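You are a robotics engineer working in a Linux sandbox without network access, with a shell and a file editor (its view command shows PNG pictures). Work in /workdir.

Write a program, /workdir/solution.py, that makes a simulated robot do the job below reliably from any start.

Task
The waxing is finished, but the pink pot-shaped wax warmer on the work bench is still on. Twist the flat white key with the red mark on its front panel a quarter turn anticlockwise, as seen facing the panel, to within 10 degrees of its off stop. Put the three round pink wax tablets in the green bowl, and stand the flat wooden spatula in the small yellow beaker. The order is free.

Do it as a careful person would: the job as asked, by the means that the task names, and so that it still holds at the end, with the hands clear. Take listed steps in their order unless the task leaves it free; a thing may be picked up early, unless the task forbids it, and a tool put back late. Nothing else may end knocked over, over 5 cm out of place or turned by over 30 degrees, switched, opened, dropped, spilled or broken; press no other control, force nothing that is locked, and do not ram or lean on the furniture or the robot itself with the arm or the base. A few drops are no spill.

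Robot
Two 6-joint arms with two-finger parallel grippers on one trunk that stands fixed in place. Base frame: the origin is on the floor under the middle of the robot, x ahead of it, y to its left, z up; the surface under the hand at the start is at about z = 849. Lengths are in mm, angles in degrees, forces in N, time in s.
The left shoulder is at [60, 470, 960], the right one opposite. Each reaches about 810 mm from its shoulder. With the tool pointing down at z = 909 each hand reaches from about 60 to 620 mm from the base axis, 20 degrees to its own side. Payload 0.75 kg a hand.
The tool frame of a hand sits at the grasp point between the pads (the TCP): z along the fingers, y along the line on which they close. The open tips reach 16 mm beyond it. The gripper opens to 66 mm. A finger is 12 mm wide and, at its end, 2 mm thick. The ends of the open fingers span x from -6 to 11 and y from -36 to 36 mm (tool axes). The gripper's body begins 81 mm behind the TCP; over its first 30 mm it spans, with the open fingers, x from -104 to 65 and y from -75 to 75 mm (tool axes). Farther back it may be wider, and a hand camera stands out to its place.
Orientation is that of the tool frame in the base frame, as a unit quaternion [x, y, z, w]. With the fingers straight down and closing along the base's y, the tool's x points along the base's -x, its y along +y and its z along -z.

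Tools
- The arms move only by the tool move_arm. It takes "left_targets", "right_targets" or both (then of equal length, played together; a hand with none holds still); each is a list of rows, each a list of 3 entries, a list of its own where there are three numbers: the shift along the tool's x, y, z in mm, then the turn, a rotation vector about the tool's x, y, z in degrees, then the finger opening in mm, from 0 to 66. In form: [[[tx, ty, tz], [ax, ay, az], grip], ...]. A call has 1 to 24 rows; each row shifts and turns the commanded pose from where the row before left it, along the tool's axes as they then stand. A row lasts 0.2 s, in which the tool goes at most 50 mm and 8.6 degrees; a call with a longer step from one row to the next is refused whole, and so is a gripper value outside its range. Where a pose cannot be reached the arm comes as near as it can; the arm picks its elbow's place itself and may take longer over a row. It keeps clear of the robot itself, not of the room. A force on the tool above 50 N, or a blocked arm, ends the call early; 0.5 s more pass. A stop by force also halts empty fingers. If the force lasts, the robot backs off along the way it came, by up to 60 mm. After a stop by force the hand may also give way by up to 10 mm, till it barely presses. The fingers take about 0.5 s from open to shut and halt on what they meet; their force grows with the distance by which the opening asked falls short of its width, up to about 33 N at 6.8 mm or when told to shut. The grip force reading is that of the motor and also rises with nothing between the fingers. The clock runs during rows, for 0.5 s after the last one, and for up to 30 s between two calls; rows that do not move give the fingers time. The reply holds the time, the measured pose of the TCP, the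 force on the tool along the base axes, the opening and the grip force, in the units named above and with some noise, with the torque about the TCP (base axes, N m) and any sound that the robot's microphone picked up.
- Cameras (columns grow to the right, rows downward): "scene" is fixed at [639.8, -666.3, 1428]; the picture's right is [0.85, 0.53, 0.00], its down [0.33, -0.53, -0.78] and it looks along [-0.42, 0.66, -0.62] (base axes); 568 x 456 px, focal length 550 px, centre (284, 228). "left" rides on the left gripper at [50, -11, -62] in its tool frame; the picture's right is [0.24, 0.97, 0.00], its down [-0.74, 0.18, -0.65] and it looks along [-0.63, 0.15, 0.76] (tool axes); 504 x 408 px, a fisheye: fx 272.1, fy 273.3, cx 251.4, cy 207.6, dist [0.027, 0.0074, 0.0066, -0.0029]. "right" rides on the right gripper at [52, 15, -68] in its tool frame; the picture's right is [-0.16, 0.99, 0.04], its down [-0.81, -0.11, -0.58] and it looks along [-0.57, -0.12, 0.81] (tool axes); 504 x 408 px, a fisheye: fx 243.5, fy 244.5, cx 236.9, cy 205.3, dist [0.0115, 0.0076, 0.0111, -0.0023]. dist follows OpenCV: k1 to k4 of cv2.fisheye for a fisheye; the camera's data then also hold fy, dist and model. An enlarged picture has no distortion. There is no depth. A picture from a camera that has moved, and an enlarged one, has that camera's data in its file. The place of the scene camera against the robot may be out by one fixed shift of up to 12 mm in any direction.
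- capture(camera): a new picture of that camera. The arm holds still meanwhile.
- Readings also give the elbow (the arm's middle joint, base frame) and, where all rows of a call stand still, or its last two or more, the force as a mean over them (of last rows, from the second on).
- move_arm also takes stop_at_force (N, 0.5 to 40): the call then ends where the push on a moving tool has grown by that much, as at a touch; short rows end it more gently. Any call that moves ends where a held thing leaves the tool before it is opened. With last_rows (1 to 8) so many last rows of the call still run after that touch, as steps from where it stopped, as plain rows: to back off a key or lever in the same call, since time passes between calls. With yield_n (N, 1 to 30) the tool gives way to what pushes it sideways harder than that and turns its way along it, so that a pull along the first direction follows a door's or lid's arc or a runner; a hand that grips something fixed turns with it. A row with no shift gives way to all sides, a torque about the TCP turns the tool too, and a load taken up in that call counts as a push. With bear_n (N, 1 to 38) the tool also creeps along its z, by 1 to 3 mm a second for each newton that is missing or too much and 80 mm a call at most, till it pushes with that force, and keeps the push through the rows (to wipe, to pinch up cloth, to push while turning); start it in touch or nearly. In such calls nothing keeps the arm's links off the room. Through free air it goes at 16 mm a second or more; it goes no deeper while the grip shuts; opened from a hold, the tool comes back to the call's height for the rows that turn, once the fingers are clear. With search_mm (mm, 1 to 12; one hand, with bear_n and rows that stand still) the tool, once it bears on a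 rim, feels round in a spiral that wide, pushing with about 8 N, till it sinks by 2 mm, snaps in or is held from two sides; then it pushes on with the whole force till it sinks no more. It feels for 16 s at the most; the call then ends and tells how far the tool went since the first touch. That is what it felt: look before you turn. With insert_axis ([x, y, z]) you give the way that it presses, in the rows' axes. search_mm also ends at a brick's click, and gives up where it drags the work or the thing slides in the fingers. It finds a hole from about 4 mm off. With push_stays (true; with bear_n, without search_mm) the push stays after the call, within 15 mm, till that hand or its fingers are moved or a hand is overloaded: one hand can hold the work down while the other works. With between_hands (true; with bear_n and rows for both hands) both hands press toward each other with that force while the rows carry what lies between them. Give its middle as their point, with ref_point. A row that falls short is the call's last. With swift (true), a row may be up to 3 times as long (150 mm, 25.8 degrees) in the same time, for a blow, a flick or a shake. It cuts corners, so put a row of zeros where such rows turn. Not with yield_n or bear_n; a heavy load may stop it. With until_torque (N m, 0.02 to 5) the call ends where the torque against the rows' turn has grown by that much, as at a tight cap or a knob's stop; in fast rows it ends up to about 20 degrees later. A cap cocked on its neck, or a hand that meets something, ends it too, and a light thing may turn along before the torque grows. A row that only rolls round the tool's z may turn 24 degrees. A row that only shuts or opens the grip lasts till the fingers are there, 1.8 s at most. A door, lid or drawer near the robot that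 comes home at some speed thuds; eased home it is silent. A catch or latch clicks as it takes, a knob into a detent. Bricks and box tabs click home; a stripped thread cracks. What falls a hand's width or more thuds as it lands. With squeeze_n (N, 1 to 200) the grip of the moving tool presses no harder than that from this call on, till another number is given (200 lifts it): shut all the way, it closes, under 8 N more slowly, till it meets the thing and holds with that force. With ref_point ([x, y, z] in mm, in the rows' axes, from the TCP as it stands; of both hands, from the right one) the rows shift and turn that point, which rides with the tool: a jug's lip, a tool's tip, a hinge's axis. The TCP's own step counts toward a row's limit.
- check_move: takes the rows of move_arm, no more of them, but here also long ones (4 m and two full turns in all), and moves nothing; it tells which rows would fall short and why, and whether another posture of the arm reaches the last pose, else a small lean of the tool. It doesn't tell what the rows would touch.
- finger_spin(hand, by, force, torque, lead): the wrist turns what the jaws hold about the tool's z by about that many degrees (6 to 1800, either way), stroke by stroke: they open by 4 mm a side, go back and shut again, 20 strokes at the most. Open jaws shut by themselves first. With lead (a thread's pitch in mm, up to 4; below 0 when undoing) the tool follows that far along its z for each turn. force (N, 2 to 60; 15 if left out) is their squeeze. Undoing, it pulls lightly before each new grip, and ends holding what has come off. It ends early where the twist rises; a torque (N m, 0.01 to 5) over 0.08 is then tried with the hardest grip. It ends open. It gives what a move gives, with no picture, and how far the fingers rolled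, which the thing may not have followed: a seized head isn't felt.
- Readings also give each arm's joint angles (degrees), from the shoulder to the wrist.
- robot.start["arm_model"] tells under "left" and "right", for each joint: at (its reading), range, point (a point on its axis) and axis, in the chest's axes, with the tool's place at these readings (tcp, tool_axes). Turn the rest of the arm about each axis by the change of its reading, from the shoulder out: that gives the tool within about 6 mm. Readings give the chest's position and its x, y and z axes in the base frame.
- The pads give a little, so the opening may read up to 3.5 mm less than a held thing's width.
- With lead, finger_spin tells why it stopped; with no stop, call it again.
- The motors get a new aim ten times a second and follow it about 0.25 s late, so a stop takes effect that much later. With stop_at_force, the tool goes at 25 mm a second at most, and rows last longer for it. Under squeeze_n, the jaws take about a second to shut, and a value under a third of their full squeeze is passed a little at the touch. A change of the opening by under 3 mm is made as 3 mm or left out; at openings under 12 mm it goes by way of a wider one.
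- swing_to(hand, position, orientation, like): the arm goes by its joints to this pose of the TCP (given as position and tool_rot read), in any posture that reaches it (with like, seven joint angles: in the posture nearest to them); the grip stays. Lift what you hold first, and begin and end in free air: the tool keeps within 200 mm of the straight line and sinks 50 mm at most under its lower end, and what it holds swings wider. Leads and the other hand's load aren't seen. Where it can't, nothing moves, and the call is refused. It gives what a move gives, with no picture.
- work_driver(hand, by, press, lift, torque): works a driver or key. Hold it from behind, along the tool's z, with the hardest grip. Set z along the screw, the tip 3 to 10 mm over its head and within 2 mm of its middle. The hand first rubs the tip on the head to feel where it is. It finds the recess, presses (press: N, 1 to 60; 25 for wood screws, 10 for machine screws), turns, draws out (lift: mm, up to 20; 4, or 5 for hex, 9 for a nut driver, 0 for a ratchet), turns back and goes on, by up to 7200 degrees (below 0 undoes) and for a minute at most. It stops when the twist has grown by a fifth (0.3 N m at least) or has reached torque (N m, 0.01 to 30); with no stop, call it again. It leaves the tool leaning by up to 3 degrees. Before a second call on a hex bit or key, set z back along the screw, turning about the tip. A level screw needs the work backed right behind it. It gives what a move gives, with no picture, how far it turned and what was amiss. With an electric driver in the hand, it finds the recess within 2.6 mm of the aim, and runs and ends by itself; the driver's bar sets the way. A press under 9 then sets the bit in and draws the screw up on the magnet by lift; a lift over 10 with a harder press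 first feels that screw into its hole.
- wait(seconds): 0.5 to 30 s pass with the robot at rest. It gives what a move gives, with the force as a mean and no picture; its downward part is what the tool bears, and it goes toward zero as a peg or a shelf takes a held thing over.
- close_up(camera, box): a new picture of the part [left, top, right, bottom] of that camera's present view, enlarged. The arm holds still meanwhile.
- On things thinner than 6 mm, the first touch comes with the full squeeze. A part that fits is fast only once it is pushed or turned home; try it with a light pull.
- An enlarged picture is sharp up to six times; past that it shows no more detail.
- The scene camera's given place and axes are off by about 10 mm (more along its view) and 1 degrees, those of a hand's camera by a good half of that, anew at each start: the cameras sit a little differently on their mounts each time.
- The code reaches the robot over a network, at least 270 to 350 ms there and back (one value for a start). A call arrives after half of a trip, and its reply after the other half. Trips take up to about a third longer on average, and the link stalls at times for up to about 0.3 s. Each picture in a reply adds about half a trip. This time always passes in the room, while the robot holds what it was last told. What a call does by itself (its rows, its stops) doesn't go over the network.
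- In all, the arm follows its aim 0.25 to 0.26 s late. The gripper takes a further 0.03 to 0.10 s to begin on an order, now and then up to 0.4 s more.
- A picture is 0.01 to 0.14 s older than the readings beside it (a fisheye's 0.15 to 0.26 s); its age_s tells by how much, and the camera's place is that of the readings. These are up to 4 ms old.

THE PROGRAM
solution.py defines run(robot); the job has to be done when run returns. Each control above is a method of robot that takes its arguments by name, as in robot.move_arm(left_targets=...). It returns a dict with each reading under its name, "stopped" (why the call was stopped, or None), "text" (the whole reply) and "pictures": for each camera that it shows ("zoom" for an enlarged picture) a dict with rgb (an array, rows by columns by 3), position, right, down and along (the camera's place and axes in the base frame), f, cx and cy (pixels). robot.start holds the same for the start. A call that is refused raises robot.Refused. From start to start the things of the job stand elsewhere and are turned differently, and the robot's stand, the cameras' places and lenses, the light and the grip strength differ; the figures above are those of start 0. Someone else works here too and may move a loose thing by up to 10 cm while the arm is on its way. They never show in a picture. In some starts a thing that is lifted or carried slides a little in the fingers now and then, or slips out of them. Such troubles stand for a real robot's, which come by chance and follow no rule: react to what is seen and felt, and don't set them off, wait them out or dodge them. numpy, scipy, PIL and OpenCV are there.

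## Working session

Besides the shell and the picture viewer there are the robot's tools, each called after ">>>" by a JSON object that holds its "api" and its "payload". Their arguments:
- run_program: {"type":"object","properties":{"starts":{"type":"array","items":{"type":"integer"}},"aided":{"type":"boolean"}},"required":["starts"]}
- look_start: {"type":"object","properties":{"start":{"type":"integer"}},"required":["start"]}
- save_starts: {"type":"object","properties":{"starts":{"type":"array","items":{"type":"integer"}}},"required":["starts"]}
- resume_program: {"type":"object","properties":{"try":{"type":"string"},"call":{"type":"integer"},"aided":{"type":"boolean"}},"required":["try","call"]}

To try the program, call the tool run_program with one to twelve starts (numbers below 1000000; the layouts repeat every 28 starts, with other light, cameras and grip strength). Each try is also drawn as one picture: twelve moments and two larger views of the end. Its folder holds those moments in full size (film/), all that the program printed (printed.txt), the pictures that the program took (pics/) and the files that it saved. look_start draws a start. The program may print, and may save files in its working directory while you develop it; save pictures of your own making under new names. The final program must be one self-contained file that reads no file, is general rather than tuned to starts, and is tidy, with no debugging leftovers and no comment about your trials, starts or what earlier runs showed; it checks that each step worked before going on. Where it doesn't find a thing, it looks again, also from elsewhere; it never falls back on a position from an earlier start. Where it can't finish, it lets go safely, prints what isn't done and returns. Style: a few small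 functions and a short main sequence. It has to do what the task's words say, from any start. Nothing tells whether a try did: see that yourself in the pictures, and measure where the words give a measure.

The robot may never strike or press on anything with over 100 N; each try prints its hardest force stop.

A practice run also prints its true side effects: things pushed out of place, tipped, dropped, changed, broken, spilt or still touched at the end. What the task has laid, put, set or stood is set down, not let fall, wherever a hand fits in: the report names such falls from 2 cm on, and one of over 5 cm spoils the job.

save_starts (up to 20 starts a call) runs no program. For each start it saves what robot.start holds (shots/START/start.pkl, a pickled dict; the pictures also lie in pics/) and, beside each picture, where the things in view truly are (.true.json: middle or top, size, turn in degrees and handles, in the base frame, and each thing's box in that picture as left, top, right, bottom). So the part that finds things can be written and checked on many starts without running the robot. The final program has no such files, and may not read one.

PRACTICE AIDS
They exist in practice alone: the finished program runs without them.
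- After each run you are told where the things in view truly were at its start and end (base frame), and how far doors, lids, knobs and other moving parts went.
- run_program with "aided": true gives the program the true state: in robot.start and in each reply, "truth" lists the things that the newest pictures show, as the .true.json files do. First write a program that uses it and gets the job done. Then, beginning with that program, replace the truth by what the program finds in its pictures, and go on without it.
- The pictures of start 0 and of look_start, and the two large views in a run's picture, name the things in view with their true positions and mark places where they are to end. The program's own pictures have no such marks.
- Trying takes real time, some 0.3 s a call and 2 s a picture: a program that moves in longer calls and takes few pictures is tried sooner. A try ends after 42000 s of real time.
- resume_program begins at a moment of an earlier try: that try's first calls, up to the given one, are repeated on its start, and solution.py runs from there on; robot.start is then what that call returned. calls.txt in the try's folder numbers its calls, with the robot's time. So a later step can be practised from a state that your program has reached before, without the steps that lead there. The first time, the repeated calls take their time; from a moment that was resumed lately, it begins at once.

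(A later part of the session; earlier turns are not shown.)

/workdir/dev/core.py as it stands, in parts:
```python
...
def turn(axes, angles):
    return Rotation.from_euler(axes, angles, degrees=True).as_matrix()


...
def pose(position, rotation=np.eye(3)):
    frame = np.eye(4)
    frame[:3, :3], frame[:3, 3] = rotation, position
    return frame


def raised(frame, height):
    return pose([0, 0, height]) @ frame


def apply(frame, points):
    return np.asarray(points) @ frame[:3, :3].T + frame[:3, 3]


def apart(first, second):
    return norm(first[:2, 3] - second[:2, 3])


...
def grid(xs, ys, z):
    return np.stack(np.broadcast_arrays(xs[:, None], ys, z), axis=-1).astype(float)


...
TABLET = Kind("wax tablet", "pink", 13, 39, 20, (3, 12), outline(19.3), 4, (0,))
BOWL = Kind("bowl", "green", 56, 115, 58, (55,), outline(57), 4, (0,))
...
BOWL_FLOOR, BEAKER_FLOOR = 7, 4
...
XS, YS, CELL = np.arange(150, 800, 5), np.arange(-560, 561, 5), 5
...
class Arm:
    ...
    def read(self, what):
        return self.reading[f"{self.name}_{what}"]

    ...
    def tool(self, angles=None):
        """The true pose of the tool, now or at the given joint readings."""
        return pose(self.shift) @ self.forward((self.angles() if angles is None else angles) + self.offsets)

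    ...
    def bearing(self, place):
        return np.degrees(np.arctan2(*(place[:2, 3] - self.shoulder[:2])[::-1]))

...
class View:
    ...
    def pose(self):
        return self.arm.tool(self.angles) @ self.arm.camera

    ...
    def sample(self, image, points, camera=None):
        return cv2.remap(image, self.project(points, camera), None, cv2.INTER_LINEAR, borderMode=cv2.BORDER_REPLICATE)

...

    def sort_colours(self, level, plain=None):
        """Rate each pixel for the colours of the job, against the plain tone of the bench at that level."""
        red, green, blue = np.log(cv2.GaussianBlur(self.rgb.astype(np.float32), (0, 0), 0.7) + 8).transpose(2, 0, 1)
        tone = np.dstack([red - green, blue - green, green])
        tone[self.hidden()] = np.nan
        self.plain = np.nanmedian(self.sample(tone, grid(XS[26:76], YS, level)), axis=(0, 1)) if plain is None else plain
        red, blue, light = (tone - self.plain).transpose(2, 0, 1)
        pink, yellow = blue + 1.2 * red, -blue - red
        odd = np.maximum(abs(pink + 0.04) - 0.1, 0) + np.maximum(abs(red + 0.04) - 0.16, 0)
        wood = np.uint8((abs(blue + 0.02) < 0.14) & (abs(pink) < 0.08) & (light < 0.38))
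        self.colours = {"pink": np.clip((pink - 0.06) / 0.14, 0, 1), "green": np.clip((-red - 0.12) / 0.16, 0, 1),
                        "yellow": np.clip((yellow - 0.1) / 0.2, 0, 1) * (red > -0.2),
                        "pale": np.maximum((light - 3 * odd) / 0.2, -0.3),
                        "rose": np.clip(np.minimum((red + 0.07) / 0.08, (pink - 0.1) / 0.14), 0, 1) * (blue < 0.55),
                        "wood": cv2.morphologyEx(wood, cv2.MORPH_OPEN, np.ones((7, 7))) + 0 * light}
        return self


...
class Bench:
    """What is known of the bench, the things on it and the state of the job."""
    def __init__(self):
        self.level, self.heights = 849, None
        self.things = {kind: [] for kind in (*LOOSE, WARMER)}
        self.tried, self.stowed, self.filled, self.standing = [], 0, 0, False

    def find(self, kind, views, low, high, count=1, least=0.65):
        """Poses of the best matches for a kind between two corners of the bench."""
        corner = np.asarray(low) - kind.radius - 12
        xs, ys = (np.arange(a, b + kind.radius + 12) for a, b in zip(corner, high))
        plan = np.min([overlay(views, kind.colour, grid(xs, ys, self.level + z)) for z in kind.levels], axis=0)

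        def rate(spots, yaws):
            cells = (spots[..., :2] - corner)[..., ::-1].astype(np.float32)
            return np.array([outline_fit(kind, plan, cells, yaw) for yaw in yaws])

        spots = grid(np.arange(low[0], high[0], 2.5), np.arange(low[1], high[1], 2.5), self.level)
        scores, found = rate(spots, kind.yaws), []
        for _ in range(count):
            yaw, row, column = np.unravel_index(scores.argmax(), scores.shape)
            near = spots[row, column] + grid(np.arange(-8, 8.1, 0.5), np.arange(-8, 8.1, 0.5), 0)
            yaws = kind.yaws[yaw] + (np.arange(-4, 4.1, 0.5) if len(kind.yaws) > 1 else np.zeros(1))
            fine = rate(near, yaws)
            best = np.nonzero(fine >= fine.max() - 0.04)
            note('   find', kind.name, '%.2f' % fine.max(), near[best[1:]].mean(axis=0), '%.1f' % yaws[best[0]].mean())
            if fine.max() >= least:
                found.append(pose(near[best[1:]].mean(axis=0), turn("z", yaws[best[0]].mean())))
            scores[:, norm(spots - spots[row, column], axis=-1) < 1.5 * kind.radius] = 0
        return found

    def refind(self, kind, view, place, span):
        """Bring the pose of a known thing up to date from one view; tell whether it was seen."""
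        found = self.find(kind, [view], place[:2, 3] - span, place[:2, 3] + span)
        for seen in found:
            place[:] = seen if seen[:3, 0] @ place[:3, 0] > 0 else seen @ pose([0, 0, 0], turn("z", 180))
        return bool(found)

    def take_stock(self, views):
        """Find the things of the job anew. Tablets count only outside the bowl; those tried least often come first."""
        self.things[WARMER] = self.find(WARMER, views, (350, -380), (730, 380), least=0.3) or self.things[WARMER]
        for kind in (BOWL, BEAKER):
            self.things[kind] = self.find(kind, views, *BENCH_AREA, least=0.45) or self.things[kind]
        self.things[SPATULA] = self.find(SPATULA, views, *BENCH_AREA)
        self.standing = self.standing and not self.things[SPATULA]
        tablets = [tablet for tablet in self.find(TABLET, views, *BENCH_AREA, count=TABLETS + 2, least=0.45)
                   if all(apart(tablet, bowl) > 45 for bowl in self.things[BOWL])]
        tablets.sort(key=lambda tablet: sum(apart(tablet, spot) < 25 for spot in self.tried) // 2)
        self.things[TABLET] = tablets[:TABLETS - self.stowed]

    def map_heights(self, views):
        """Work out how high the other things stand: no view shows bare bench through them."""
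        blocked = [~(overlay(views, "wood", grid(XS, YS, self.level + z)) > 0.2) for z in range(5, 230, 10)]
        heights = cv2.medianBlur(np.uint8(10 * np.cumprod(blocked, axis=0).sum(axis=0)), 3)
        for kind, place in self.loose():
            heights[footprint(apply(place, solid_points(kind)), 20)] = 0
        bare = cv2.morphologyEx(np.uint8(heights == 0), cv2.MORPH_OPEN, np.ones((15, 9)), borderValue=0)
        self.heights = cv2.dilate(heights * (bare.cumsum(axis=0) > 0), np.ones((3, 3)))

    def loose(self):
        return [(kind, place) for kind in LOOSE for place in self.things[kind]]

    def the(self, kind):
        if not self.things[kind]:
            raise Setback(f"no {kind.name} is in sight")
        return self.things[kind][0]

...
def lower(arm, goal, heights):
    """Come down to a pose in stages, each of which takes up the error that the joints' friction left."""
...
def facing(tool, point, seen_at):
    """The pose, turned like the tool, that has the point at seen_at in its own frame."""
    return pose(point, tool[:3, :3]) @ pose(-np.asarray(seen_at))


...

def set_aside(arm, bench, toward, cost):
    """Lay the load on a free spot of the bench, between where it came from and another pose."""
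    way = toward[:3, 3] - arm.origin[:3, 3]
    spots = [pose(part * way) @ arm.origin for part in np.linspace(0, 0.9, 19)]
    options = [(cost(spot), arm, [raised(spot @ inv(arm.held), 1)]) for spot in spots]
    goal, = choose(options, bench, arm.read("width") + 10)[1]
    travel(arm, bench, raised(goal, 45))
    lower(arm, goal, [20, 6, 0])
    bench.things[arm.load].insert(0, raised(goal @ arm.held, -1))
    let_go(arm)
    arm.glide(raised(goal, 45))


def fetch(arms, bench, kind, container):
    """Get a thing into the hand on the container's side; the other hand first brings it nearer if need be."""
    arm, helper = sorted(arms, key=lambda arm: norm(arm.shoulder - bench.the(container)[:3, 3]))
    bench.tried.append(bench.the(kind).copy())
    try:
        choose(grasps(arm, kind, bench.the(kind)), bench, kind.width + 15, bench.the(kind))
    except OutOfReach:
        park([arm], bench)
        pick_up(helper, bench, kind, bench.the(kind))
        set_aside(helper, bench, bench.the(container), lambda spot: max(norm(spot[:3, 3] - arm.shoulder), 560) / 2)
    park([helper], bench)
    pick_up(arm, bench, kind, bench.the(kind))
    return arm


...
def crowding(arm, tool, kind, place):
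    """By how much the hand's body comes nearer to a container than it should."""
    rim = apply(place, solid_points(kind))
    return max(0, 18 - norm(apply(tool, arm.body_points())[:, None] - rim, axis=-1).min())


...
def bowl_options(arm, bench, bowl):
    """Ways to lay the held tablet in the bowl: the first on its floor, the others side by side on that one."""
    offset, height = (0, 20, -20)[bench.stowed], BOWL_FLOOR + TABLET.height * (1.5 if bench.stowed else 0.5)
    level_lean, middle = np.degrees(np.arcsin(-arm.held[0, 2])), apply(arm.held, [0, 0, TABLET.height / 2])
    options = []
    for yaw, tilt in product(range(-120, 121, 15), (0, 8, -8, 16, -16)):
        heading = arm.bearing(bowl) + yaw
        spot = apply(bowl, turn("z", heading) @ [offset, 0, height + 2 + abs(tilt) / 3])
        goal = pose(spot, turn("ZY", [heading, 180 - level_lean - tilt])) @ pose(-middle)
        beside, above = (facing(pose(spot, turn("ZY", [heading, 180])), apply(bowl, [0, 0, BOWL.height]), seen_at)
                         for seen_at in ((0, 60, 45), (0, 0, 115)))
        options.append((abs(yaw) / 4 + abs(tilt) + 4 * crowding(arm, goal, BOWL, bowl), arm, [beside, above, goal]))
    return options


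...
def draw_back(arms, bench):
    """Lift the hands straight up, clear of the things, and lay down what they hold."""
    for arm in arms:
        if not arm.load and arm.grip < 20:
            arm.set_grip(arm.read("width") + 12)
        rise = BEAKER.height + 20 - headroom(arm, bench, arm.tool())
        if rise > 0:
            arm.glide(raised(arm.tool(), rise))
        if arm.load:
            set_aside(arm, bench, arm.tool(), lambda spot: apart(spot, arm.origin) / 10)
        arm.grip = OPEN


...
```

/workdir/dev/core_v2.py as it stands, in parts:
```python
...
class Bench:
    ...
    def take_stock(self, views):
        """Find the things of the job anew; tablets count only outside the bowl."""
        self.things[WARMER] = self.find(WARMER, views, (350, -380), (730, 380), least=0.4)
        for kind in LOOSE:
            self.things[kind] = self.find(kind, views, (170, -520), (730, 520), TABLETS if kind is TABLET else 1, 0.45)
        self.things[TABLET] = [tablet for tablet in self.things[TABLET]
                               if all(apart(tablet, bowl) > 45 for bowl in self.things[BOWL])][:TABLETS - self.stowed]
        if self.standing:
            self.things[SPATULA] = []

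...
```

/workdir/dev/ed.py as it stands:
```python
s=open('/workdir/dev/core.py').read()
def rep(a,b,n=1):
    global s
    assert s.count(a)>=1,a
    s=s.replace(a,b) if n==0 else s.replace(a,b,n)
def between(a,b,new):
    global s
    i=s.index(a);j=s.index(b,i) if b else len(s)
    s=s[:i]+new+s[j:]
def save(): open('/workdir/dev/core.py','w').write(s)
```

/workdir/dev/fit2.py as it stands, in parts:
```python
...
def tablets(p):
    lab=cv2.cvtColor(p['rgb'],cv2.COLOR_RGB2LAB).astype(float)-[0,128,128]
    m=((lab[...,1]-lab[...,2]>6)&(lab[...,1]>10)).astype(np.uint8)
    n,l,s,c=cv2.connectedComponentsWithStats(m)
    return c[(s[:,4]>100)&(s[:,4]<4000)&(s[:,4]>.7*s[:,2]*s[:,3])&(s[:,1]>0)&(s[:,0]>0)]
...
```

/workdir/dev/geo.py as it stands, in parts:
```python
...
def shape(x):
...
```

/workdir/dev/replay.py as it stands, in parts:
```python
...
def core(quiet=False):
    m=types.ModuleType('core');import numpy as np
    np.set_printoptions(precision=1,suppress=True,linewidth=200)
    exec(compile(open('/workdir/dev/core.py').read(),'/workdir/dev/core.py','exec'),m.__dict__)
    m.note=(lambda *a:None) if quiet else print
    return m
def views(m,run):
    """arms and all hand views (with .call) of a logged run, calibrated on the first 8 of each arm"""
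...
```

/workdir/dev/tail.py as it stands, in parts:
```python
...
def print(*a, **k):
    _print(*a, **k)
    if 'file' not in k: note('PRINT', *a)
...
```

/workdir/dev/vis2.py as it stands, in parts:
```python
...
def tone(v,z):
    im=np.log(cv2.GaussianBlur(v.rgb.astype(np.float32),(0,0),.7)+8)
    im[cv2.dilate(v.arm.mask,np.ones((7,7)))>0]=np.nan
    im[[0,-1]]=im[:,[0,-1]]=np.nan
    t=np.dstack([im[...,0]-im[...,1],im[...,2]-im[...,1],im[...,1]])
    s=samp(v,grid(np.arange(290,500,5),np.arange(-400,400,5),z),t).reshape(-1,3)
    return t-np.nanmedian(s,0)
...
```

```bash
cd /workdir/dev && grep -h "TRUE mask\|TRUE wax tab\|inside\|filling" ../runs/010_start1/notes.txt ../runs/010_start13/notes.txt | cut -c1-130; cat > e5.py <<'EOF'
from ed import *
rep('''        self.plain = np.nanmedian(self.sample(tone, grid(XS[26:76], YS, level)), axis=(0, 1)) if plain is None else plain
''','''        self.plain = np.nanmedian(tone[::4, ::4][self.bench_pixels(level, 4)], axis=0) if plain is None else plain
''')
rep('''    def sort_colours(''','''    def bench_pixels(self, level, step):
        """Which pixels, taken at that step, look at the front strip of the bench."""
        camera = self.pose()
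        rays = self.rays(np.mgrid[:self.rgb.shape[1]:step, :self.rgb.shape[0]:step].T) @ camera[:3, :3].T
        x, y, _ = (camera[:3, 3] + rays * (level - camera[2, 3]) / np.minimum(rays[..., 2:], -1e-3)).transpose(2, 0, 1)
        return (280 < x) & (x < 530) & (abs(y) < YS[-1])

    def sort_colours(''')
rep('''        scores, found = rate(spots, kind.yaws), []
''','''        scores, found = rate(spots, kind.yaws), []
        for spot in self.tried if count > 1 else []:
            scores -= 0.08 * (norm(spots - spot[:3, 3], axis=-1) < kind.radius)
''')
rep('''        tablets.sort(key=lambda tablet: sum(apart(tablet, spot) < 25 for spot in self.tried) // 2)
''','')
rep('''"""Find the things of the job anew. Tablets count only outside the bowl; those tried least often come first."""''','''"""Find the things of the job anew; tablets count only outside the bowl."""''')
rep('''"""Poses of the best matches for a kind between two corners of the bench."""''','''"""Poses of the best matches for a kind between two corners of the bench; spots tried in vain rank lower."""''')
rep('self.level, self.heights = 849, None','self.level, self.heights, self.free_spots = 849, None, []')
rep('''np.ones((3, 3)))

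    def loose''','''np.ones((3, 3)))
        self.free_spots = grid(XS, YS, self.level)[::4, ::4][distance_transform_edt(bare, CELL)[::4, ::4] > 45]

    def loose''')
between('def set_aside','    goal, = choose','''def set_aside(arm, bench, cost=lambda spot: 0):
    """Lay the load on a free spot of the bench, turned as it lay before and not far from there."""
    options = [(cost(spot) + norm(spot - arm.origin[:3, 3]) / 10, arm, [raised(pose(spot, arm.origin[:3, :3]) @ inv(arm.held), 1)])
               for spot in bench.free_spots]
''')
rep('set_aside(helper, bench, bench.the(container), lambda spot: max(norm(spot[:3, 3] - arm.shoulder), 560) / 2)','set_aside(helper, bench, lambda spot: max(norm(spot - arm.shoulder), 570))')
rep('set_aside(arm, bench, arm.tool(), lambda spot: apart(spot, arm.origin) / 10)','set_aside(arm, bench)')
between('    offset, height = (0, 20, -20)','    return options','''    offset, height = (0, -20, 20)[bench.stowed], BOWL_FLOOR + TABLET.height * (1.5 if bench.stowed else 0.5)
    level_lean, middle = np.degrees(np.arcsin(-arm.held[0, 2])), apply(arm.held, [0, 0, TABLET.height / 2])
    options = []
    for yaw, lean in product(range(-120, 121, 15), (-8, 0, 8, 16, 24)):
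        heading, tilt = arm.bearing(bowl) + yaw, abs(lean - level_lean)
        spot = apply(bowl, turn("z", heading) @ [offset, 0, height + 2 + tilt / 3])
        goal = pose(spot, turn("ZY", [heading, 180 - lean])) @ pose(-middle)
        beside, above = (facing(pose(spot, turn("ZY", [heading, 180])), apply(bowl, [0, 0, BOWL.height]), seen_at)
                         for seen_at in ((0, 60, 45), (0, 0, 115)))
        toward_rim = max(0, abs(offset - 0.6 * lean) - 20)
        options.append((abs(yaw) / 4 + tilt + 3 * toward_rim + 4 * crowding(arm, goal, BOWL, bowl), arm, [beside, above, goal]))
''')
save()
EOF
python3 e5.py && cat > build.sh <<'EOF'
cd /workdir; cat dev/core.py dev/tail.py > solution.py
for j in "$@"; do echo "def $j(*a): pass" >> solution.py; done
python3 -c "import solution"
EOF
sh build.sh && cat > t10.py <<'EOF'
# all close looks of logged runs, scored again with the present core
import sys,re;sys.path.insert(0,'/workdir/dev')
from replay import *
import numpy as np
m=core(True);N=[];m.note=lambda *a:N.append(a)
K={'wax tablet':m.TABLET,'bowl':m.BOWL,'beaker':m.BEAKER,'spatula':m.SPATULA}
for run in sys.argv[1:]:
    run='/workdir/runs/'+run;arms,S,V,L=views(m,run);T=open(run+'/notes.txt').read();b=m.Bench();b.level=float(re.search(r'level (\S+)',T)[1]);by={v.call:v for v in V};out=[]
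    N.clear();b.take_stock([v.sort_colours(b.level) for v in S]);print(run,*['%s %s'%(a[1][-6:-3],a[2]) for a in N]);b.map_heights(S);print(len(b.free_spots),b.free_spots.min(0),b.free_spots.max(0))
    for c,k,sc,p in re.findall(r'\[(\d+)\]\s+find (wax tablet|bowl|beaker|spatula) (\S+) \[(.*?)\]',T):
        if int(c) in by and (float(sc)>.6 or k=='wax tablet'):
            N.clear();p=np.array(p.split(),float);b.refind(K[k],by[int(c)].sort_colours(b.level),m.pose(p),8);out.append('%s:%s %s>%s'%(c,k[-6:-3],sc,N[0][2]))
    print('  ',' '.join(o for o in out if not o.endswith('1.00>1.00')))
EOF
python3 t10.py 010_start10 010_start26 010_start13 010_start1
```

```text
[69]   TRUE wax tablet (365.0, 249.0, 948.0) -107.0 1 None inhand [2.1 0.9 0.9] tilt 1
[76]   TRUE wax tablet (392.0, 305.0, 863.0) -107.0 0 None inhand [2.9 0.3 1. ] tilt 0
[76]    inside 18 0
[82]   TRUE wax tablet (391.0, 305.0, 857.0) -107.0 0 None
[82]    filling bowl 692 0
[99]   TRUE wax tablet (365.0, 251.0, 951.0) 123.0 1 None inhand [2.2 0.1 0.3] tilt 1
[106]   TRUE wax tablet (411.0, 297.0, 876.0) 124.0 1 None inhand [3.5 1.  1.3] tilt 0
[106]    inside 15 0
[112]   TRUE wax tablet (412.0, 296.0, 866.0) 119.0 37 None
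[112]    filling bowl 1239 0
[129]   TRUE wax tablet (370.0, 251.0, 948.0) 10.0 22 None inhand [1.1 1.2 4.2] tilt 22
[136]   TRUE wax tablet (412.0, 295.0, 869.0) 119.0 40 None inhand [-27.5   0.5  25.4] tilt 1
[136]   TRUE wax tablet (378.0, 312.0, 877.0) 10.0 17 None inhand [3.7 0.6 2.3] tilt 1
[136]    inside 6 0
[142]   TRUE wax tablet (394.0, 304.0, 866.0) 121.0 34 None
[142]   TRUE mask bowl (376.0, 313.0, 875.0) -92.0 0 None
[142]   TRUE wax tablet (372.0, 313.0, 857.0) -107.0 0 None
[142]   TRUE wax tablet (354.0, 322.0, 869.0) 18.0 46 None
[142]    filling bowl 1714 0
[251]    inside 10 0
[258]    filling beaker 587 370
[76]    inside 15 0
[82]    filling bowl 663 0
[87]   TRUE wax tablet (295.0, 183.0, 860.0) 128.0 0 None
[135]    inside 12 0
[141]    filling bowl 1244 0
[165]    inside 16 0
[171]    filling bowl 1756 0
[180]   TRUE wax tablet (279.0, 199.0, 869.0) 21.0 36 None
[180]   TRUE wax tablet (306.0, 167.0, 872.0) -3.0 8 None
[230]    inside 8 0
[238]    filling beaker 713 236
/workdir/runs/010_start10 war 0.55 b 0.83 bea 0.62 pat 1.00 tab 0.83 tab 0.82 tab 0.74 tab 0.49 tab 0.35
642 [ 290.  -560.   850.6] [690.  560.  850.6]
   55:b 0.90>0.90 59:tab 0.00>0.00 89:b 1.00>0.99 94:tab 0.02>1.00 125:b 1.00>0.99 130:tab 0.01>1.00 161:b 0.71>0.71 176:b 1.00>0.85 207:b 1.00>0.81 329:tab 0.99>1.00 333:tab 0.21>1.00 383:bea 0.68>0.68 383:pat 0.92>0.92 387:pat 0.95>0.96 420:bea 0.91>0.90
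/workdir/runs/010_start26 war 0.73 b 0.73 bea 0.64 pat 1.00 tab 0.88 tab 0.85 tab 0.79 tab 0.42 tab 0.36
612 [ 290.  -560.   845.1] [630.  560.  845.1]
   69:b 1.00>0.80 99:b 1.00>0.81 214:tab 0.99>1.00 288:tab 0.99>1.00 292:tab 0.99>1.00 302:b 1.00>0.81 345:bea 0.69>0.69 345:pat 1.00>0.99 380:bea 0.90>0.90
/workdir/runs/010_start13 war 0.73 b 0.89 bea 0.69 pat 1.00 tab 0.87 tab 0.83 tab 0.79 tab 0.38 tab 0.37
649 [ 230.  -560.   849.4] [570.  560.  849.4]
   69:b 0.96>0.75 128:b 0.96>0.75 158:b 0.96>0.77 202:pat 0.99>0.99 218:bea 0.99>0.98 238:bea 0.88>0.88
/workdir/runs/010_start1 war 0.72 b 0.81 bea 0.66 pat 1.00 tab 0.84 tab 0.83 tab 0.72 tab 0.46 tab 0.36
642 [ 230.  -560.   849.2] [650.  560.  849.2]
   69:b 0.96>0.81 82:b 0.98>0.98 99:b 0.96>0.78 112:b 0.98>0.98 129:b 1.00>0.81 142:b 0.99>0.99 258:bea 0.90>0.90
```

```bash
cd /workdir && sh dev/build.sh stow_tablets stand_spatula && tail -3 solution.py
```

```text
        pickle.dump([(n, kw, dict(o, text='', pictures={c: {k: v for k, v in p.items() if k != 'rgb'} for c, p in o.get('pictures', {}).items()})) for n, kw, o in r.log], open('log.pkl', 'wb'))
def stow_tablets(*a): pass
def stand_spatula(*a): pass
```

>>> {"api": "run_program", "payload": {"starts": [10,27,1,2,20], "aided": true}}

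```text
start 10: the program ran to its end; ended at 156 s after 78 calls; force stops 0; side effects: none; picture: runs/011_start10/film.png
truly, at the start (base frame, mm): wax warmer dial middle [658.0, 98.0, 894.0], turned to 90.0 degrees (shut 0.0, open 180.0); wax tablet middle [485.0, 184.0, 856.0], turned -148.0 degrees; mask bowl middle [404.0, 316.0, 878.0], turned 165.0 degrees; wax tablet middle [404.0, 178.0, 856.0], turned -131.0 degrees; wax tablet middle [497.0, 61.0, 856.0], turned -176.0 degrees; wooden spatula middle [374.0, 7.0, 851.0], turned -164.0 degrees; rinse beaker top [447.0, -108.0, 854.0], turned 148.0 degrees; rinse beaker middle [447.0, -108.0, 892.0], turned 148.0 degrees; lid middle [587.0, -118.0, 918.0], turned -68.0 degrees; bath salt jar middle [587.0, -118.0, 886.0], turned -68.0 degrees; comb middle [638.0, 370.0, 852.0], turned -92.0 degrees; uv steriliser start button middle [721.0, 251.0, 939.0], slid to -0.0 (shut 0.0, open 2.0); face steamer switch middle [655.0, -90.0, 884.0], turned to -12.0 degrees (shut -12.0, open 12.0); toothbrush middle [681.0, 359.0, 857.0], turned -96.0 degrees
truly, at the end (base frame, mm): wax warmer dial middle [662.0, 93.0, 894.0], turned to 0.0 degrees (shut 0.0, open 180.0); wax tablet middle [485.0, 184.0, 856.0], turned -148.0 degrees; mask bowl middle [404.0, 316.0, 878.0], turned 165.0 degrees; wax tablet middle [404.0, 178.0, 856.0], turned -131.0 degrees; wax tablet middle [497.0, 61.0, 856.0], turned -176.0 degrees; wooden spatula middle [374.0, 7.0, 851.0], turned -164.0 degrees; rinse beaker top [447.0, -108.0, 854.0], turned 148.0 degrees; heated roller middle [549.0, -478.0, 879.0], turned -97.0 degrees; heated roller middle [543.0, -528.0, 879.0], turned -97.0 degrees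; heated roller middle [537.0, -578.0, 879.0], turned -97.0 degrees; nail tip holder middle [574.0, -310.0, 862.0], turned -79.0 degrees; roller set switch middle [585.0, -604.0, 878.0], turned to -12.0 degrees (shut -12.0, open 12.0); rinse beaker middle [447.0, -108.0, 892.0], turned 148.0 degrees
truly, parts that move: wax warmer dial turns from 0 (shut) to 180 (open) degrees: 90 at the start, -0 to 90 on the way, 0 at the end; uv steriliser start button slides from 0 (shut) to 2 (open) mm: -0 at the start, -0 to -0 on the way, -0 at the end; face steamer switch turns from -12 (shut) to 12 (open) degrees: -12 at the start, -12 to -12 on the way, -12 at the end; roller set switch turns from -12 (shut) to 12 (open) degrees: -12 at the start, -12 to -12 on the way, -12 at the end; nail lamp start button slides from 0 (shut) to 2 (open) mm: -0 at the start, -0 to -0 on the way, -0 at the end; uv steriliser lid turns from 0 (shut) to 105 (open) degrees: -0 at the start, -0 to -0 on the way, -0 at the end

start 27: the program ran to its end; ended at 158 s after 78 calls; force stops 0; side effects: none; picture: runs/011_start27/film.png
truly, at the start (base frame, mm): wax warmer dial middle [612.0, 50.0, 897.0], turned to 90.0 degrees (shut 0.0, open 180.0); wax tablet middle [522.0, 100.0, 860.0], turned -105.0 degrees; mask bowl middle [477.0, 246.0, 881.0], turned -61.0 degrees; wax tablet middle [328.0, 124.0, 860.0], turned 49.0 degrees; wax tablet middle [418.0, -11.0, 860.0], turned -98.0 degrees; wooden spatula middle [355.0, -121.0, 855.0], turned 76.0 degrees; rinse beaker top [462.0, -273.0, 857.0], turned -97.0 degrees; rinse beaker middle [462.0, -273.0, 896.0], turned -97.0 degrees; lid middle [561.0, -263.0, 922.0], turned -63.0 degrees; bath salt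 jar middle [561.0, -263.0, 890.0], turned -63.0 degrees; face steamer switch middle [619.0, -138.0, 888.0], turned to -12.0 degrees (shut -12.0, open 12.0); nail tip holder middle [531.0, -364.0, 865.0], turned -72.0 degrees; steamer mask middle [700.0, -152.0, 1017.0], turned -94.0 degrees
truly, at the end (base frame, mm): wax warmer dial middle [615.0, 46.0, 897.0], turned to 0.0 degrees (shut 0.0, open 180.0); wax tablet middle [522.0, 100.0, 860.0], turned -105.0 degrees; mask bowl middle [477.0, 246.0, 881.0], turned -61.0 degrees; wax tablet middle [328.0, 124.0, 860.0], turned 49.0 degrees; wax tablet middle [418.0, -11.0, 860.0], turned -98.0 degrees; wooden spatula middle [355.0, -121.0, 855.0], turned 76.0 degrees; rinse beaker top [462.0, -273.0, 857.0], turned -97.0 degrees; rinse beaker middle [462.0, -273.0, 896.0], turned -97.0 degrees; heated roller middle [533.0, -531.0, 882.0], turned -94.0 degrees; nail tip holder middle [531.0, -364.0, 865.0], turned -72.0 degrees; heated roller middle [529.0, -581.0, 882.0], turned -94.0 degrees; lid middle [561.0, -263.0, 922.0], turned -63.0 degrees; bath salt jar middle [561.0, -263.0, 890.0], turned -63.0 degrees; comb middle [579.0, 314.0, 855.0], turned -89.0 degrees; nail lamp start button middle [656.0, -349.0, 947.0], slid to -0.0 (shut 0.0, open 2.0); mouth guard middle [614.0, 466.0, 859.0], turned -94.0 degrees
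truly, parts that move: wax warmer dial turns from 0 (shut) to 180 (open) degrees: 90 at the start, -0 to 90 on the way, 0 at the end; face steamer switch turns from -12 (shut) to 12 (open) degrees: -12 at the start, -12 to -12 on the way, -12 at the end; ultrasonic cleaner start button slides from 0 (shut) to 2 (open) mm: -0 at the start, -0 to -0 on the way, -0 at the end; uv steriliser start button slides from 0 (shut) to 2 (open) mm: -0 at the start, -0 to -0 on the way, -0 at the end; uv steriliser lid turns from 0 (shut) to 105 (open) degrees: -0 at the start, -0 to -0 on the way, -0 at the end; nail lamp start button slides from 0 (shut) to 2 (open) mm: -0 at the start, -0 to -0 on the way, -0 at the end

start 1: the program ran to its end; ended at 156 s after 78 calls; force stops 0; side effects: none; picture: runs/011_start1/film.png
truly, at the start (base frame, mm): wax warmer dial middle [620.0, 58.0, 891.0], turned to 90.0 degrees (shut 0.0, open 180.0); wax tablet middle [494.0, 118.0, 853.0], turned 110.0 degrees; mask bowl middle [393.0, 306.0, 875.0], turned -92.0 degrees; wax tablet middle [407.0, 93.0, 853.0], turned -157.0 degrees; wax tablet middle [507.0, 18.0, 853.0], turned -11.0 degrees; wooden spatula middle [385.0, -9.0, 848.0], turned -105.0 degrees; rinse beaker top [476.0, -294.0, 851.0], turned 91.0 degrees; rinse beaker middle [476.0, -294.0, 889.0], turned 91.0 degrees; lid middle [587.0, -190.0, 915.0], turned -89.0 degrees; bath salt jar middle [587.0, -190.0, 883.0], turned -89.0 degrees; comb middle [550.0, 293.0, 849.0], turned -86.0 degrees; face steamer switch middle [658.0, -126.0, 881.0], turned to -12.0 degrees (shut -12.0, open 12.0); uv steriliser start button middle [648.0, 222.0, 936.0], slid to -0.0 (shut 0.0, open 2.0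)
truly, at the end (base frame, mm): wax warmer dial middle [623.0, 55.0, 891.0], turned to 0.0 degrees (shut 0.0, open 180.0); wax tablet middle [494.0, 118.0, 853.0], turned 110.0 degrees; mask bowl middle [393.0, 306.0, 875.0], turned -92.0 degrees; wax tablet middle [407.0, 93.0, 853.0], turned -157.0 degrees; wax tablet middle [507.0, 18.0, 853.0], turned -11.0 degrees; wooden spatula middle [385.0, -9.0, 848.0], turned -105.0 degrees; rinse beaker top [476.0, -294.0, 851.0], turned 91.0 degrees; rinse beaker middle [476.0, -294.0, 889.0], turned 91.0 degrees; scaled tap aerator middle [540.0, 528.0, 853.0], turned -84.0 degrees; mouth guard middle [552.0, 468.0, 853.0], turned -84.0 degrees; ultrasonic cleaner start button middle [594.0, 498.0, 905.0], slid to -0.0 (shut 0.0, open 2.0); silver bracelet middle [533.0, 597.0, 852.0], turned -84.0 degrees; comb middle [550.0, 293.0, 849.0], turned -86.0 degrees; toothbrush middle [588.0, 317.0, 854.0], turned -86.0 degrees; lid middle [587.0, -190.0, 915.0], turned -89.0 degrees
truly, parts that move: wax warmer dial turns from 0 (shut) to 180 (open) degrees: 90 at the start, -0 to 90.1 on the way, 0 at the end; face steamer switch turns from -12 (shut) to 12 (open) degrees: -12 at the start, -12 to -12 on the way, -12 at the end; uv steriliser start button slides from 0 (shut) to 2 (open) mm: -0 at the start, -0 to -0 on the way, -0 at the end; ultrasonic cleaner start button slides from 0 (shut) to 2 (open) mm: -0 at the start, -0 to -0 on the way, -0 at the end; ultrasonic cleaner lid turns from 0 (shut) to 105 (open) degrees: -0 at the start, -0 to -0 on the way, -0 at the end; uv steriliser lid turns from 0 (shut) to 105 (open) degrees: -0 at the start, -0 to -0 on the way, -0 at the end; nail lamp start button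 slides from 0 (shut) to 2 (open) mm: -0 at the start, -0 to -0 on the way, -0 at the end

start 2: the program ran to its end; ended at 157 s after 78 calls; force stops 0; side effects: none; picture: runs/011_start2/film.png
truly, at the start (base frame, mm): wax warmer dial middle [623.0, 61.0, 899.0], turned to 90.0 degrees (shut 0.0, open 180.0); wax tablet middle [537.0, 183.0, 861.0], turned 119.0 degrees; mask bowl middle [341.0, 317.0, 882.0], turned 46.0 degrees; wax tablet middle [308.0, 149.0, 861.0], turned 56.0 degrees; wax tablet middle [395.0, 27.0, 861.0], turned -110.0 degrees; wooden spatula middle [517.0, -47.0, 856.0], turned -14.0 degrees; rinse beaker top [395.0, -246.0, 859.0], turned -111.0 degrees; rinse beaker middle [395.0, -246.0, 897.0], turned -111.0 degrees; comb middle [547.0, 316.0, 857.0], turned -84.0 degrees; lid middle [589.0, -222.0, 923.0], turned -32.0 degrees; uv steriliser start button middle [651.0, 225.0, 944.0], slid to -0.0 (shut 0.0, open 2.0); toothbrush middle [588.0, 307.0, 862.0], turned -81.0 degrees; bath salt jar middle [589.0, -222.0, 891.0], turned -32.0 degrees; face steamer switch middle [661.0, -123.0, 889.0], turned to -12.0 degrees (shut -12.0, open 12.0)
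truly, at the end (base frame, mm): wax warmer dial middle [627.0, 57.0, 899.0], turned to 0.0 degrees (shut 0.0, open 180.0); wax tablet middle [537.0, 183.0, 861.0], turned 119.0 degrees; mask bowl middle [341.0, 317.0, 882.0], turned 46.0 degrees; wax tablet middle [308.0, 149.0, 861.0], turned 56.0 degrees; wax tablet middle [395.0, 27.0, 861.0], turned -110.0 degrees; wooden spatula middle [517.0, -47.0, 856.0], turned -14.0 degrees; rinse beaker top [395.0, -246.0, 859.0], turned -111.0 degrees; rinse beaker middle [395.0, -246.0, 897.0], turned -111.0 degrees; mouth guard middle [555.0, 471.0, 861.0], turned -84.0 degrees; scaled tap aerator middle [544.0, 531.0, 861.0], turned -84.0 degrees; ultrasonic cleaner start button middle [598.0, 501.0, 913.0], slid to -0.0 (shut 0.0, open 2.0); comb middle [547.0, 316.0, 857.0], turned -84.0 degrees; silver bracelet middle [538.0, 600.0, 860.0], turned -84.0 degrees; lid middle [589.0, -222.0, 923.0], turned -32.0 degrees; nail tip holder middle [617.0, -365.0, 865.0], turned -125.0 degrees; toothbrush middle [588.0, 307.0, 862.0], turned -81.0 degrees
truly, parts that move: wax warmer dial turns from 0 (shut) to 180 (open) degrees: 90 at the start, -0 to 90 on the way, 0 at the end; uv steriliser start button slides from 0 (shut) to 2 (open) mm: -0 at the start, -0 to -0 on the way, -0 at the end; face steamer switch turns from -12 (shut) to 12 (open) degrees: -12 at the start, -12 to -12 on the way, -12 at the end; ultrasonic cleaner start button slides from 0 (shut) to 2 (open) mm: -0 at the start, -0 to -0 on the way, -0 at the end; uv steriliser lid turns from 0 (shut) to 105 (open) degrees: -0 at the start, -0 to -0 on the way, -0 at the end; nail lamp start button slides from 0 (shut) to 2 (open) mm: -0 at the start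, -0 to -0 on the way, -0 at the end; ultrasonic cleaner lid turns from 0 (shut) to 105 (open) degrees: -0 at the start, -0 to -0 on the way, -0 at the end

start 20: the program ran to its end; ended at 165 s after 78 calls; force stops 0; side effects: none; picture: runs/011_start20/film.png
truly, at the start (base frame, mm): wax warmer dial middle [598.0, 9.0, 886.0], turned to 90.0 degrees (shut 0.0, open 180.0); wax tablet middle [482.0, 138.0, 848.0], turned -176.0 degrees; mask bowl middle [405.0, 261.0, 870.0], turned 70.0 degrees; wax tablet middle [360.0, 141.0, 848.0], turned -52.0 degrees; wax tablet middle [366.0, 17.0, 848.0], turned 138.0 degrees; wooden spatula middle [371.0, -87.0, 843.0], turned -35.0 degrees; rinse beaker top [450.0, -271.0, 846.0], turned -9.0 degrees; rinse beaker middle [450.0, -271.0, 884.0], turned -9.0 degrees; comb middle [556.0, 270.0, 844.0], turned -87.0 degrees; lid middle [553.0, -227.0, 910.0], turned -117.0 degrees; uv steriliser start button middle [652.0, 166.0, 931.0], slid to -0.0 (shut 0.0, open 2.0); toothbrush middle [601.0, 255.0, 849.0], turned -96.0 degrees; bath salt jar middle [553.0, -227.0, 878.0], turned -117.0 degrees; face steamer switch middle [607.0, -179.0, 876.0], turned to -12.0 degrees (shut -12.0, open 12.0); steamer mask middle [688.0, -192.0, 1005.0], turned -93.0 degrees
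truly, at the end (base frame, mm): wax warmer dial middle [603.0, 10.0, 886.0], turned to 0.0 degrees (shut 0.0, open 180.0); wax tablet middle [482.0, 138.0, 848.0], turned -176.0 degrees; mask bowl middle [405.0, 261.0, 870.0], turned 70.0 degrees; wax tablet middle [360.0, 141.0, 848.0], turned -52.0 degrees; wax tablet middle [366.0, 17.0, 848.0], turned 138.0 degrees; wooden spatula middle [371.0, -87.0, 843.0], turned -35.0 degrees; rinse beaker top [450.0, -271.0, 846.0], turned -9.0 degrees; rinse beaker middle [450.0, -271.0, 884.0], turned -9.0 degrees; nail tip holder middle [499.0, -374.0, 854.0], turned -122.0 degrees; heated roller middle [525.0, -573.0, 871.0], turned -93.0 degrees; heated roller middle [522.0, -623.0, 871.0], turned -93.0 degrees; lid middle [553.0, -227.0, 910.0], turned -117.0 degrees; scaled tap aerator middle [594.0, 485.0, 848.0], turned -93.0 degrees; mouth guard middle [596.0, 425.0, 848.0], turned -93.0 degrees; heated roller middle [519.0, -673.0, 871.0], turned -93.0 degrees; comb middle [556.0, 270.0, 844.0], turned -87.0 degrees
truly, parts that move: wax warmer dial turns from 0 (shut) to 180 (open) degrees: 90 at the start, -0 to 90 on the way, 0 at the end; uv steriliser start button slides from 0 (shut) to 2 (open) mm: -0 at the start, -0 to -0 on the way, -0 at the end; face steamer switch turns from -12 (shut) to 12 (open) degrees: -12 at the start, -12 to -12 on the way, -12 at the end; ultrasonic cleaner start button slides from 0 (shut) to 2 (open) mm: -0 at the start, -0 to -0 on the way, -0 at the end; nail lamp start button slides from 0 (shut) to 2 (open) mm: -0 at the start, -0 to -0 on the way, -0 at the end; uv steriliser lid turns from 0 (shut) to 105 (open) degrees: -0 at the start, -0 to -0 on the way, -0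 at the end
```

```bash
cd /workdir && for r in runs/011_*; do echo $r; grep "find wax warm" $r/notes.txt; sed -n '/switch_off/,$p' $r/notes.txt | grep -v "find\|mark\|near\|cpu\|park\|switch_off\|stand_\|dial" | tail -n +2 | cut -c1-130; done
```

```text
runs/011_start1
[52]    find wax warmer 0.72 [625.   54.8 849.2] 3.3
[60]    key [607.6  51.5 894.9] miss 0.1 angle 90.0 from guess [ 4.5 -2.1  1.7]
[60]    choose 415 left slack 1 gap 26 [ -47.2   72.1   23.7   46.4   61.8 -169. ] [ 77.1   9.9 -62.9]
[66]    width 8.8 21.1
[67]   !! move_arm {'heard': 'click'}
[67]    roll [ 6.8  1.  -3.5] [0.4 1.  1.9] 14.0
[68]   TRUE wax warmer (716.0, 69.0, 899.0) -81.0 0 None
[76]    key [609.3  48.3 894.2] miss 0.1 angle -1.6 from guess [ 1.7 -3.2 -0.7]
runs/011_start10
[52]    find wax warmer 0.55 [660.6 100.  850.6] -9.4
[60]    key [647.9  97.5 892.9] miss 0.0 angle 90.1 from guess [ 9.1 -6.1 -1.7]
[60]    choose 364 left slack 3 gap 21 [ -39.6   59.5   50.3   55.4   30.8 -166.6] [ 80.8 -13.4 -57.4]
[66]    width 8.8 15.3
[67]   !! move_arm {'heard': 'click'}
[67]    roll [ 6.   0.1 -0.9] [0.5 0.5 2.2] 14.1
[68]   TRUE wax warmer (756.0, 86.0, 902.0) -94.0 0 None
[76]    key [651.7  93.7 891.5] miss 0.1 angle -0.8 from guess [ 3.8 -3.8 -1.3]
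runs/011_start2
[52]    find wax warmer 0.68 [634.5  60.9 855.6] 5.3
[60]    key [617.   60.6 900.3] miss 0.3 angle 90.1 from guess [4.4 1.8 0.7]
[60]    choose 405 left slack 1 gap 42 [ -47.5   69.6   27.2   49.1   58.  -169. ] [ 77.4   7.2 -62.9]
[66]    width 8.8 18.5
[67]   !! move_arm {'heard': 'click'}
[67]    roll [ 6.6  1.4 -3.3] [0.6 0.9 2. ] 14.1
[73]   TRUE wax warmer (722.0, 72.0, 907.0) -81.0 0 None
[76]    key [618.9  56.8 899.5] miss 0.2 angle -0.9 from guess [ 1.9 -3.7 -0.8]
runs/011_start20
[52]    find wax warmer 0.69 [599.3  12.9 841.5] -2.4
[60]    key [585.1  16.6 885. ] miss 0.2 angle 89.7 from guess [ 7.8  2.8 -0.4]
[60]    choose 320 right slack 4 gap 9 [ 53.6  75.4  26.7 -67.   53.6 -15. ] [ 90.6   2.6 -42.3]
[66]    width 9.1 16.7
[67]   !! move_arm {'heard': 'click'}
[67]    roll [-0.1 -1.1  0. ] [-0.1 -0.3  1.7] 13.3
[68]   TRUE wax warmer (699.0, 7.0, 894.0) -92.0 0 None
[76]    key [590.3  18.6 883.7] miss 0.1 angle -0.4 from guess [ 5.2  2.  -1.4]
runs/011_start27
[52]    find wax warmer 0.73 [621.2  41.6 854.9] -4.6
[60]    key [601.8  44.9 901.5] miss 0.2 angle 90.3 from guess [2.5 1.5 2.6]
[60]    choose 380 left slack 3 gap 24 [ -46.8   62.5   42.5   51.7   45.8 -167.1] [ 79.6  -6.4 -60.2]
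[66]    width 8.4 19.7
[67]   !! move_arm {'heard': 'click'}
[67]    roll [ 5.6  1.  -3. ] [0.2 0.3 2.6] 14.0
[68]   TRUE wax warmer (709.0, 46.0, 906.0) -90.0 0 None
[76]    key [603.6  41.4 900.1] miss 0.0 angle -0.6 from guess [ 1.8 -3.5 -1.4]
```

```bash
cd /workdir && sh dev/build.sh && tail -2 solution.py | cut -c1-60
```

```text
        note('cpu %.0f' % _time.process_time())
        pickle.dump([(n, kw, dict(o, text='', pictures={c: {
```

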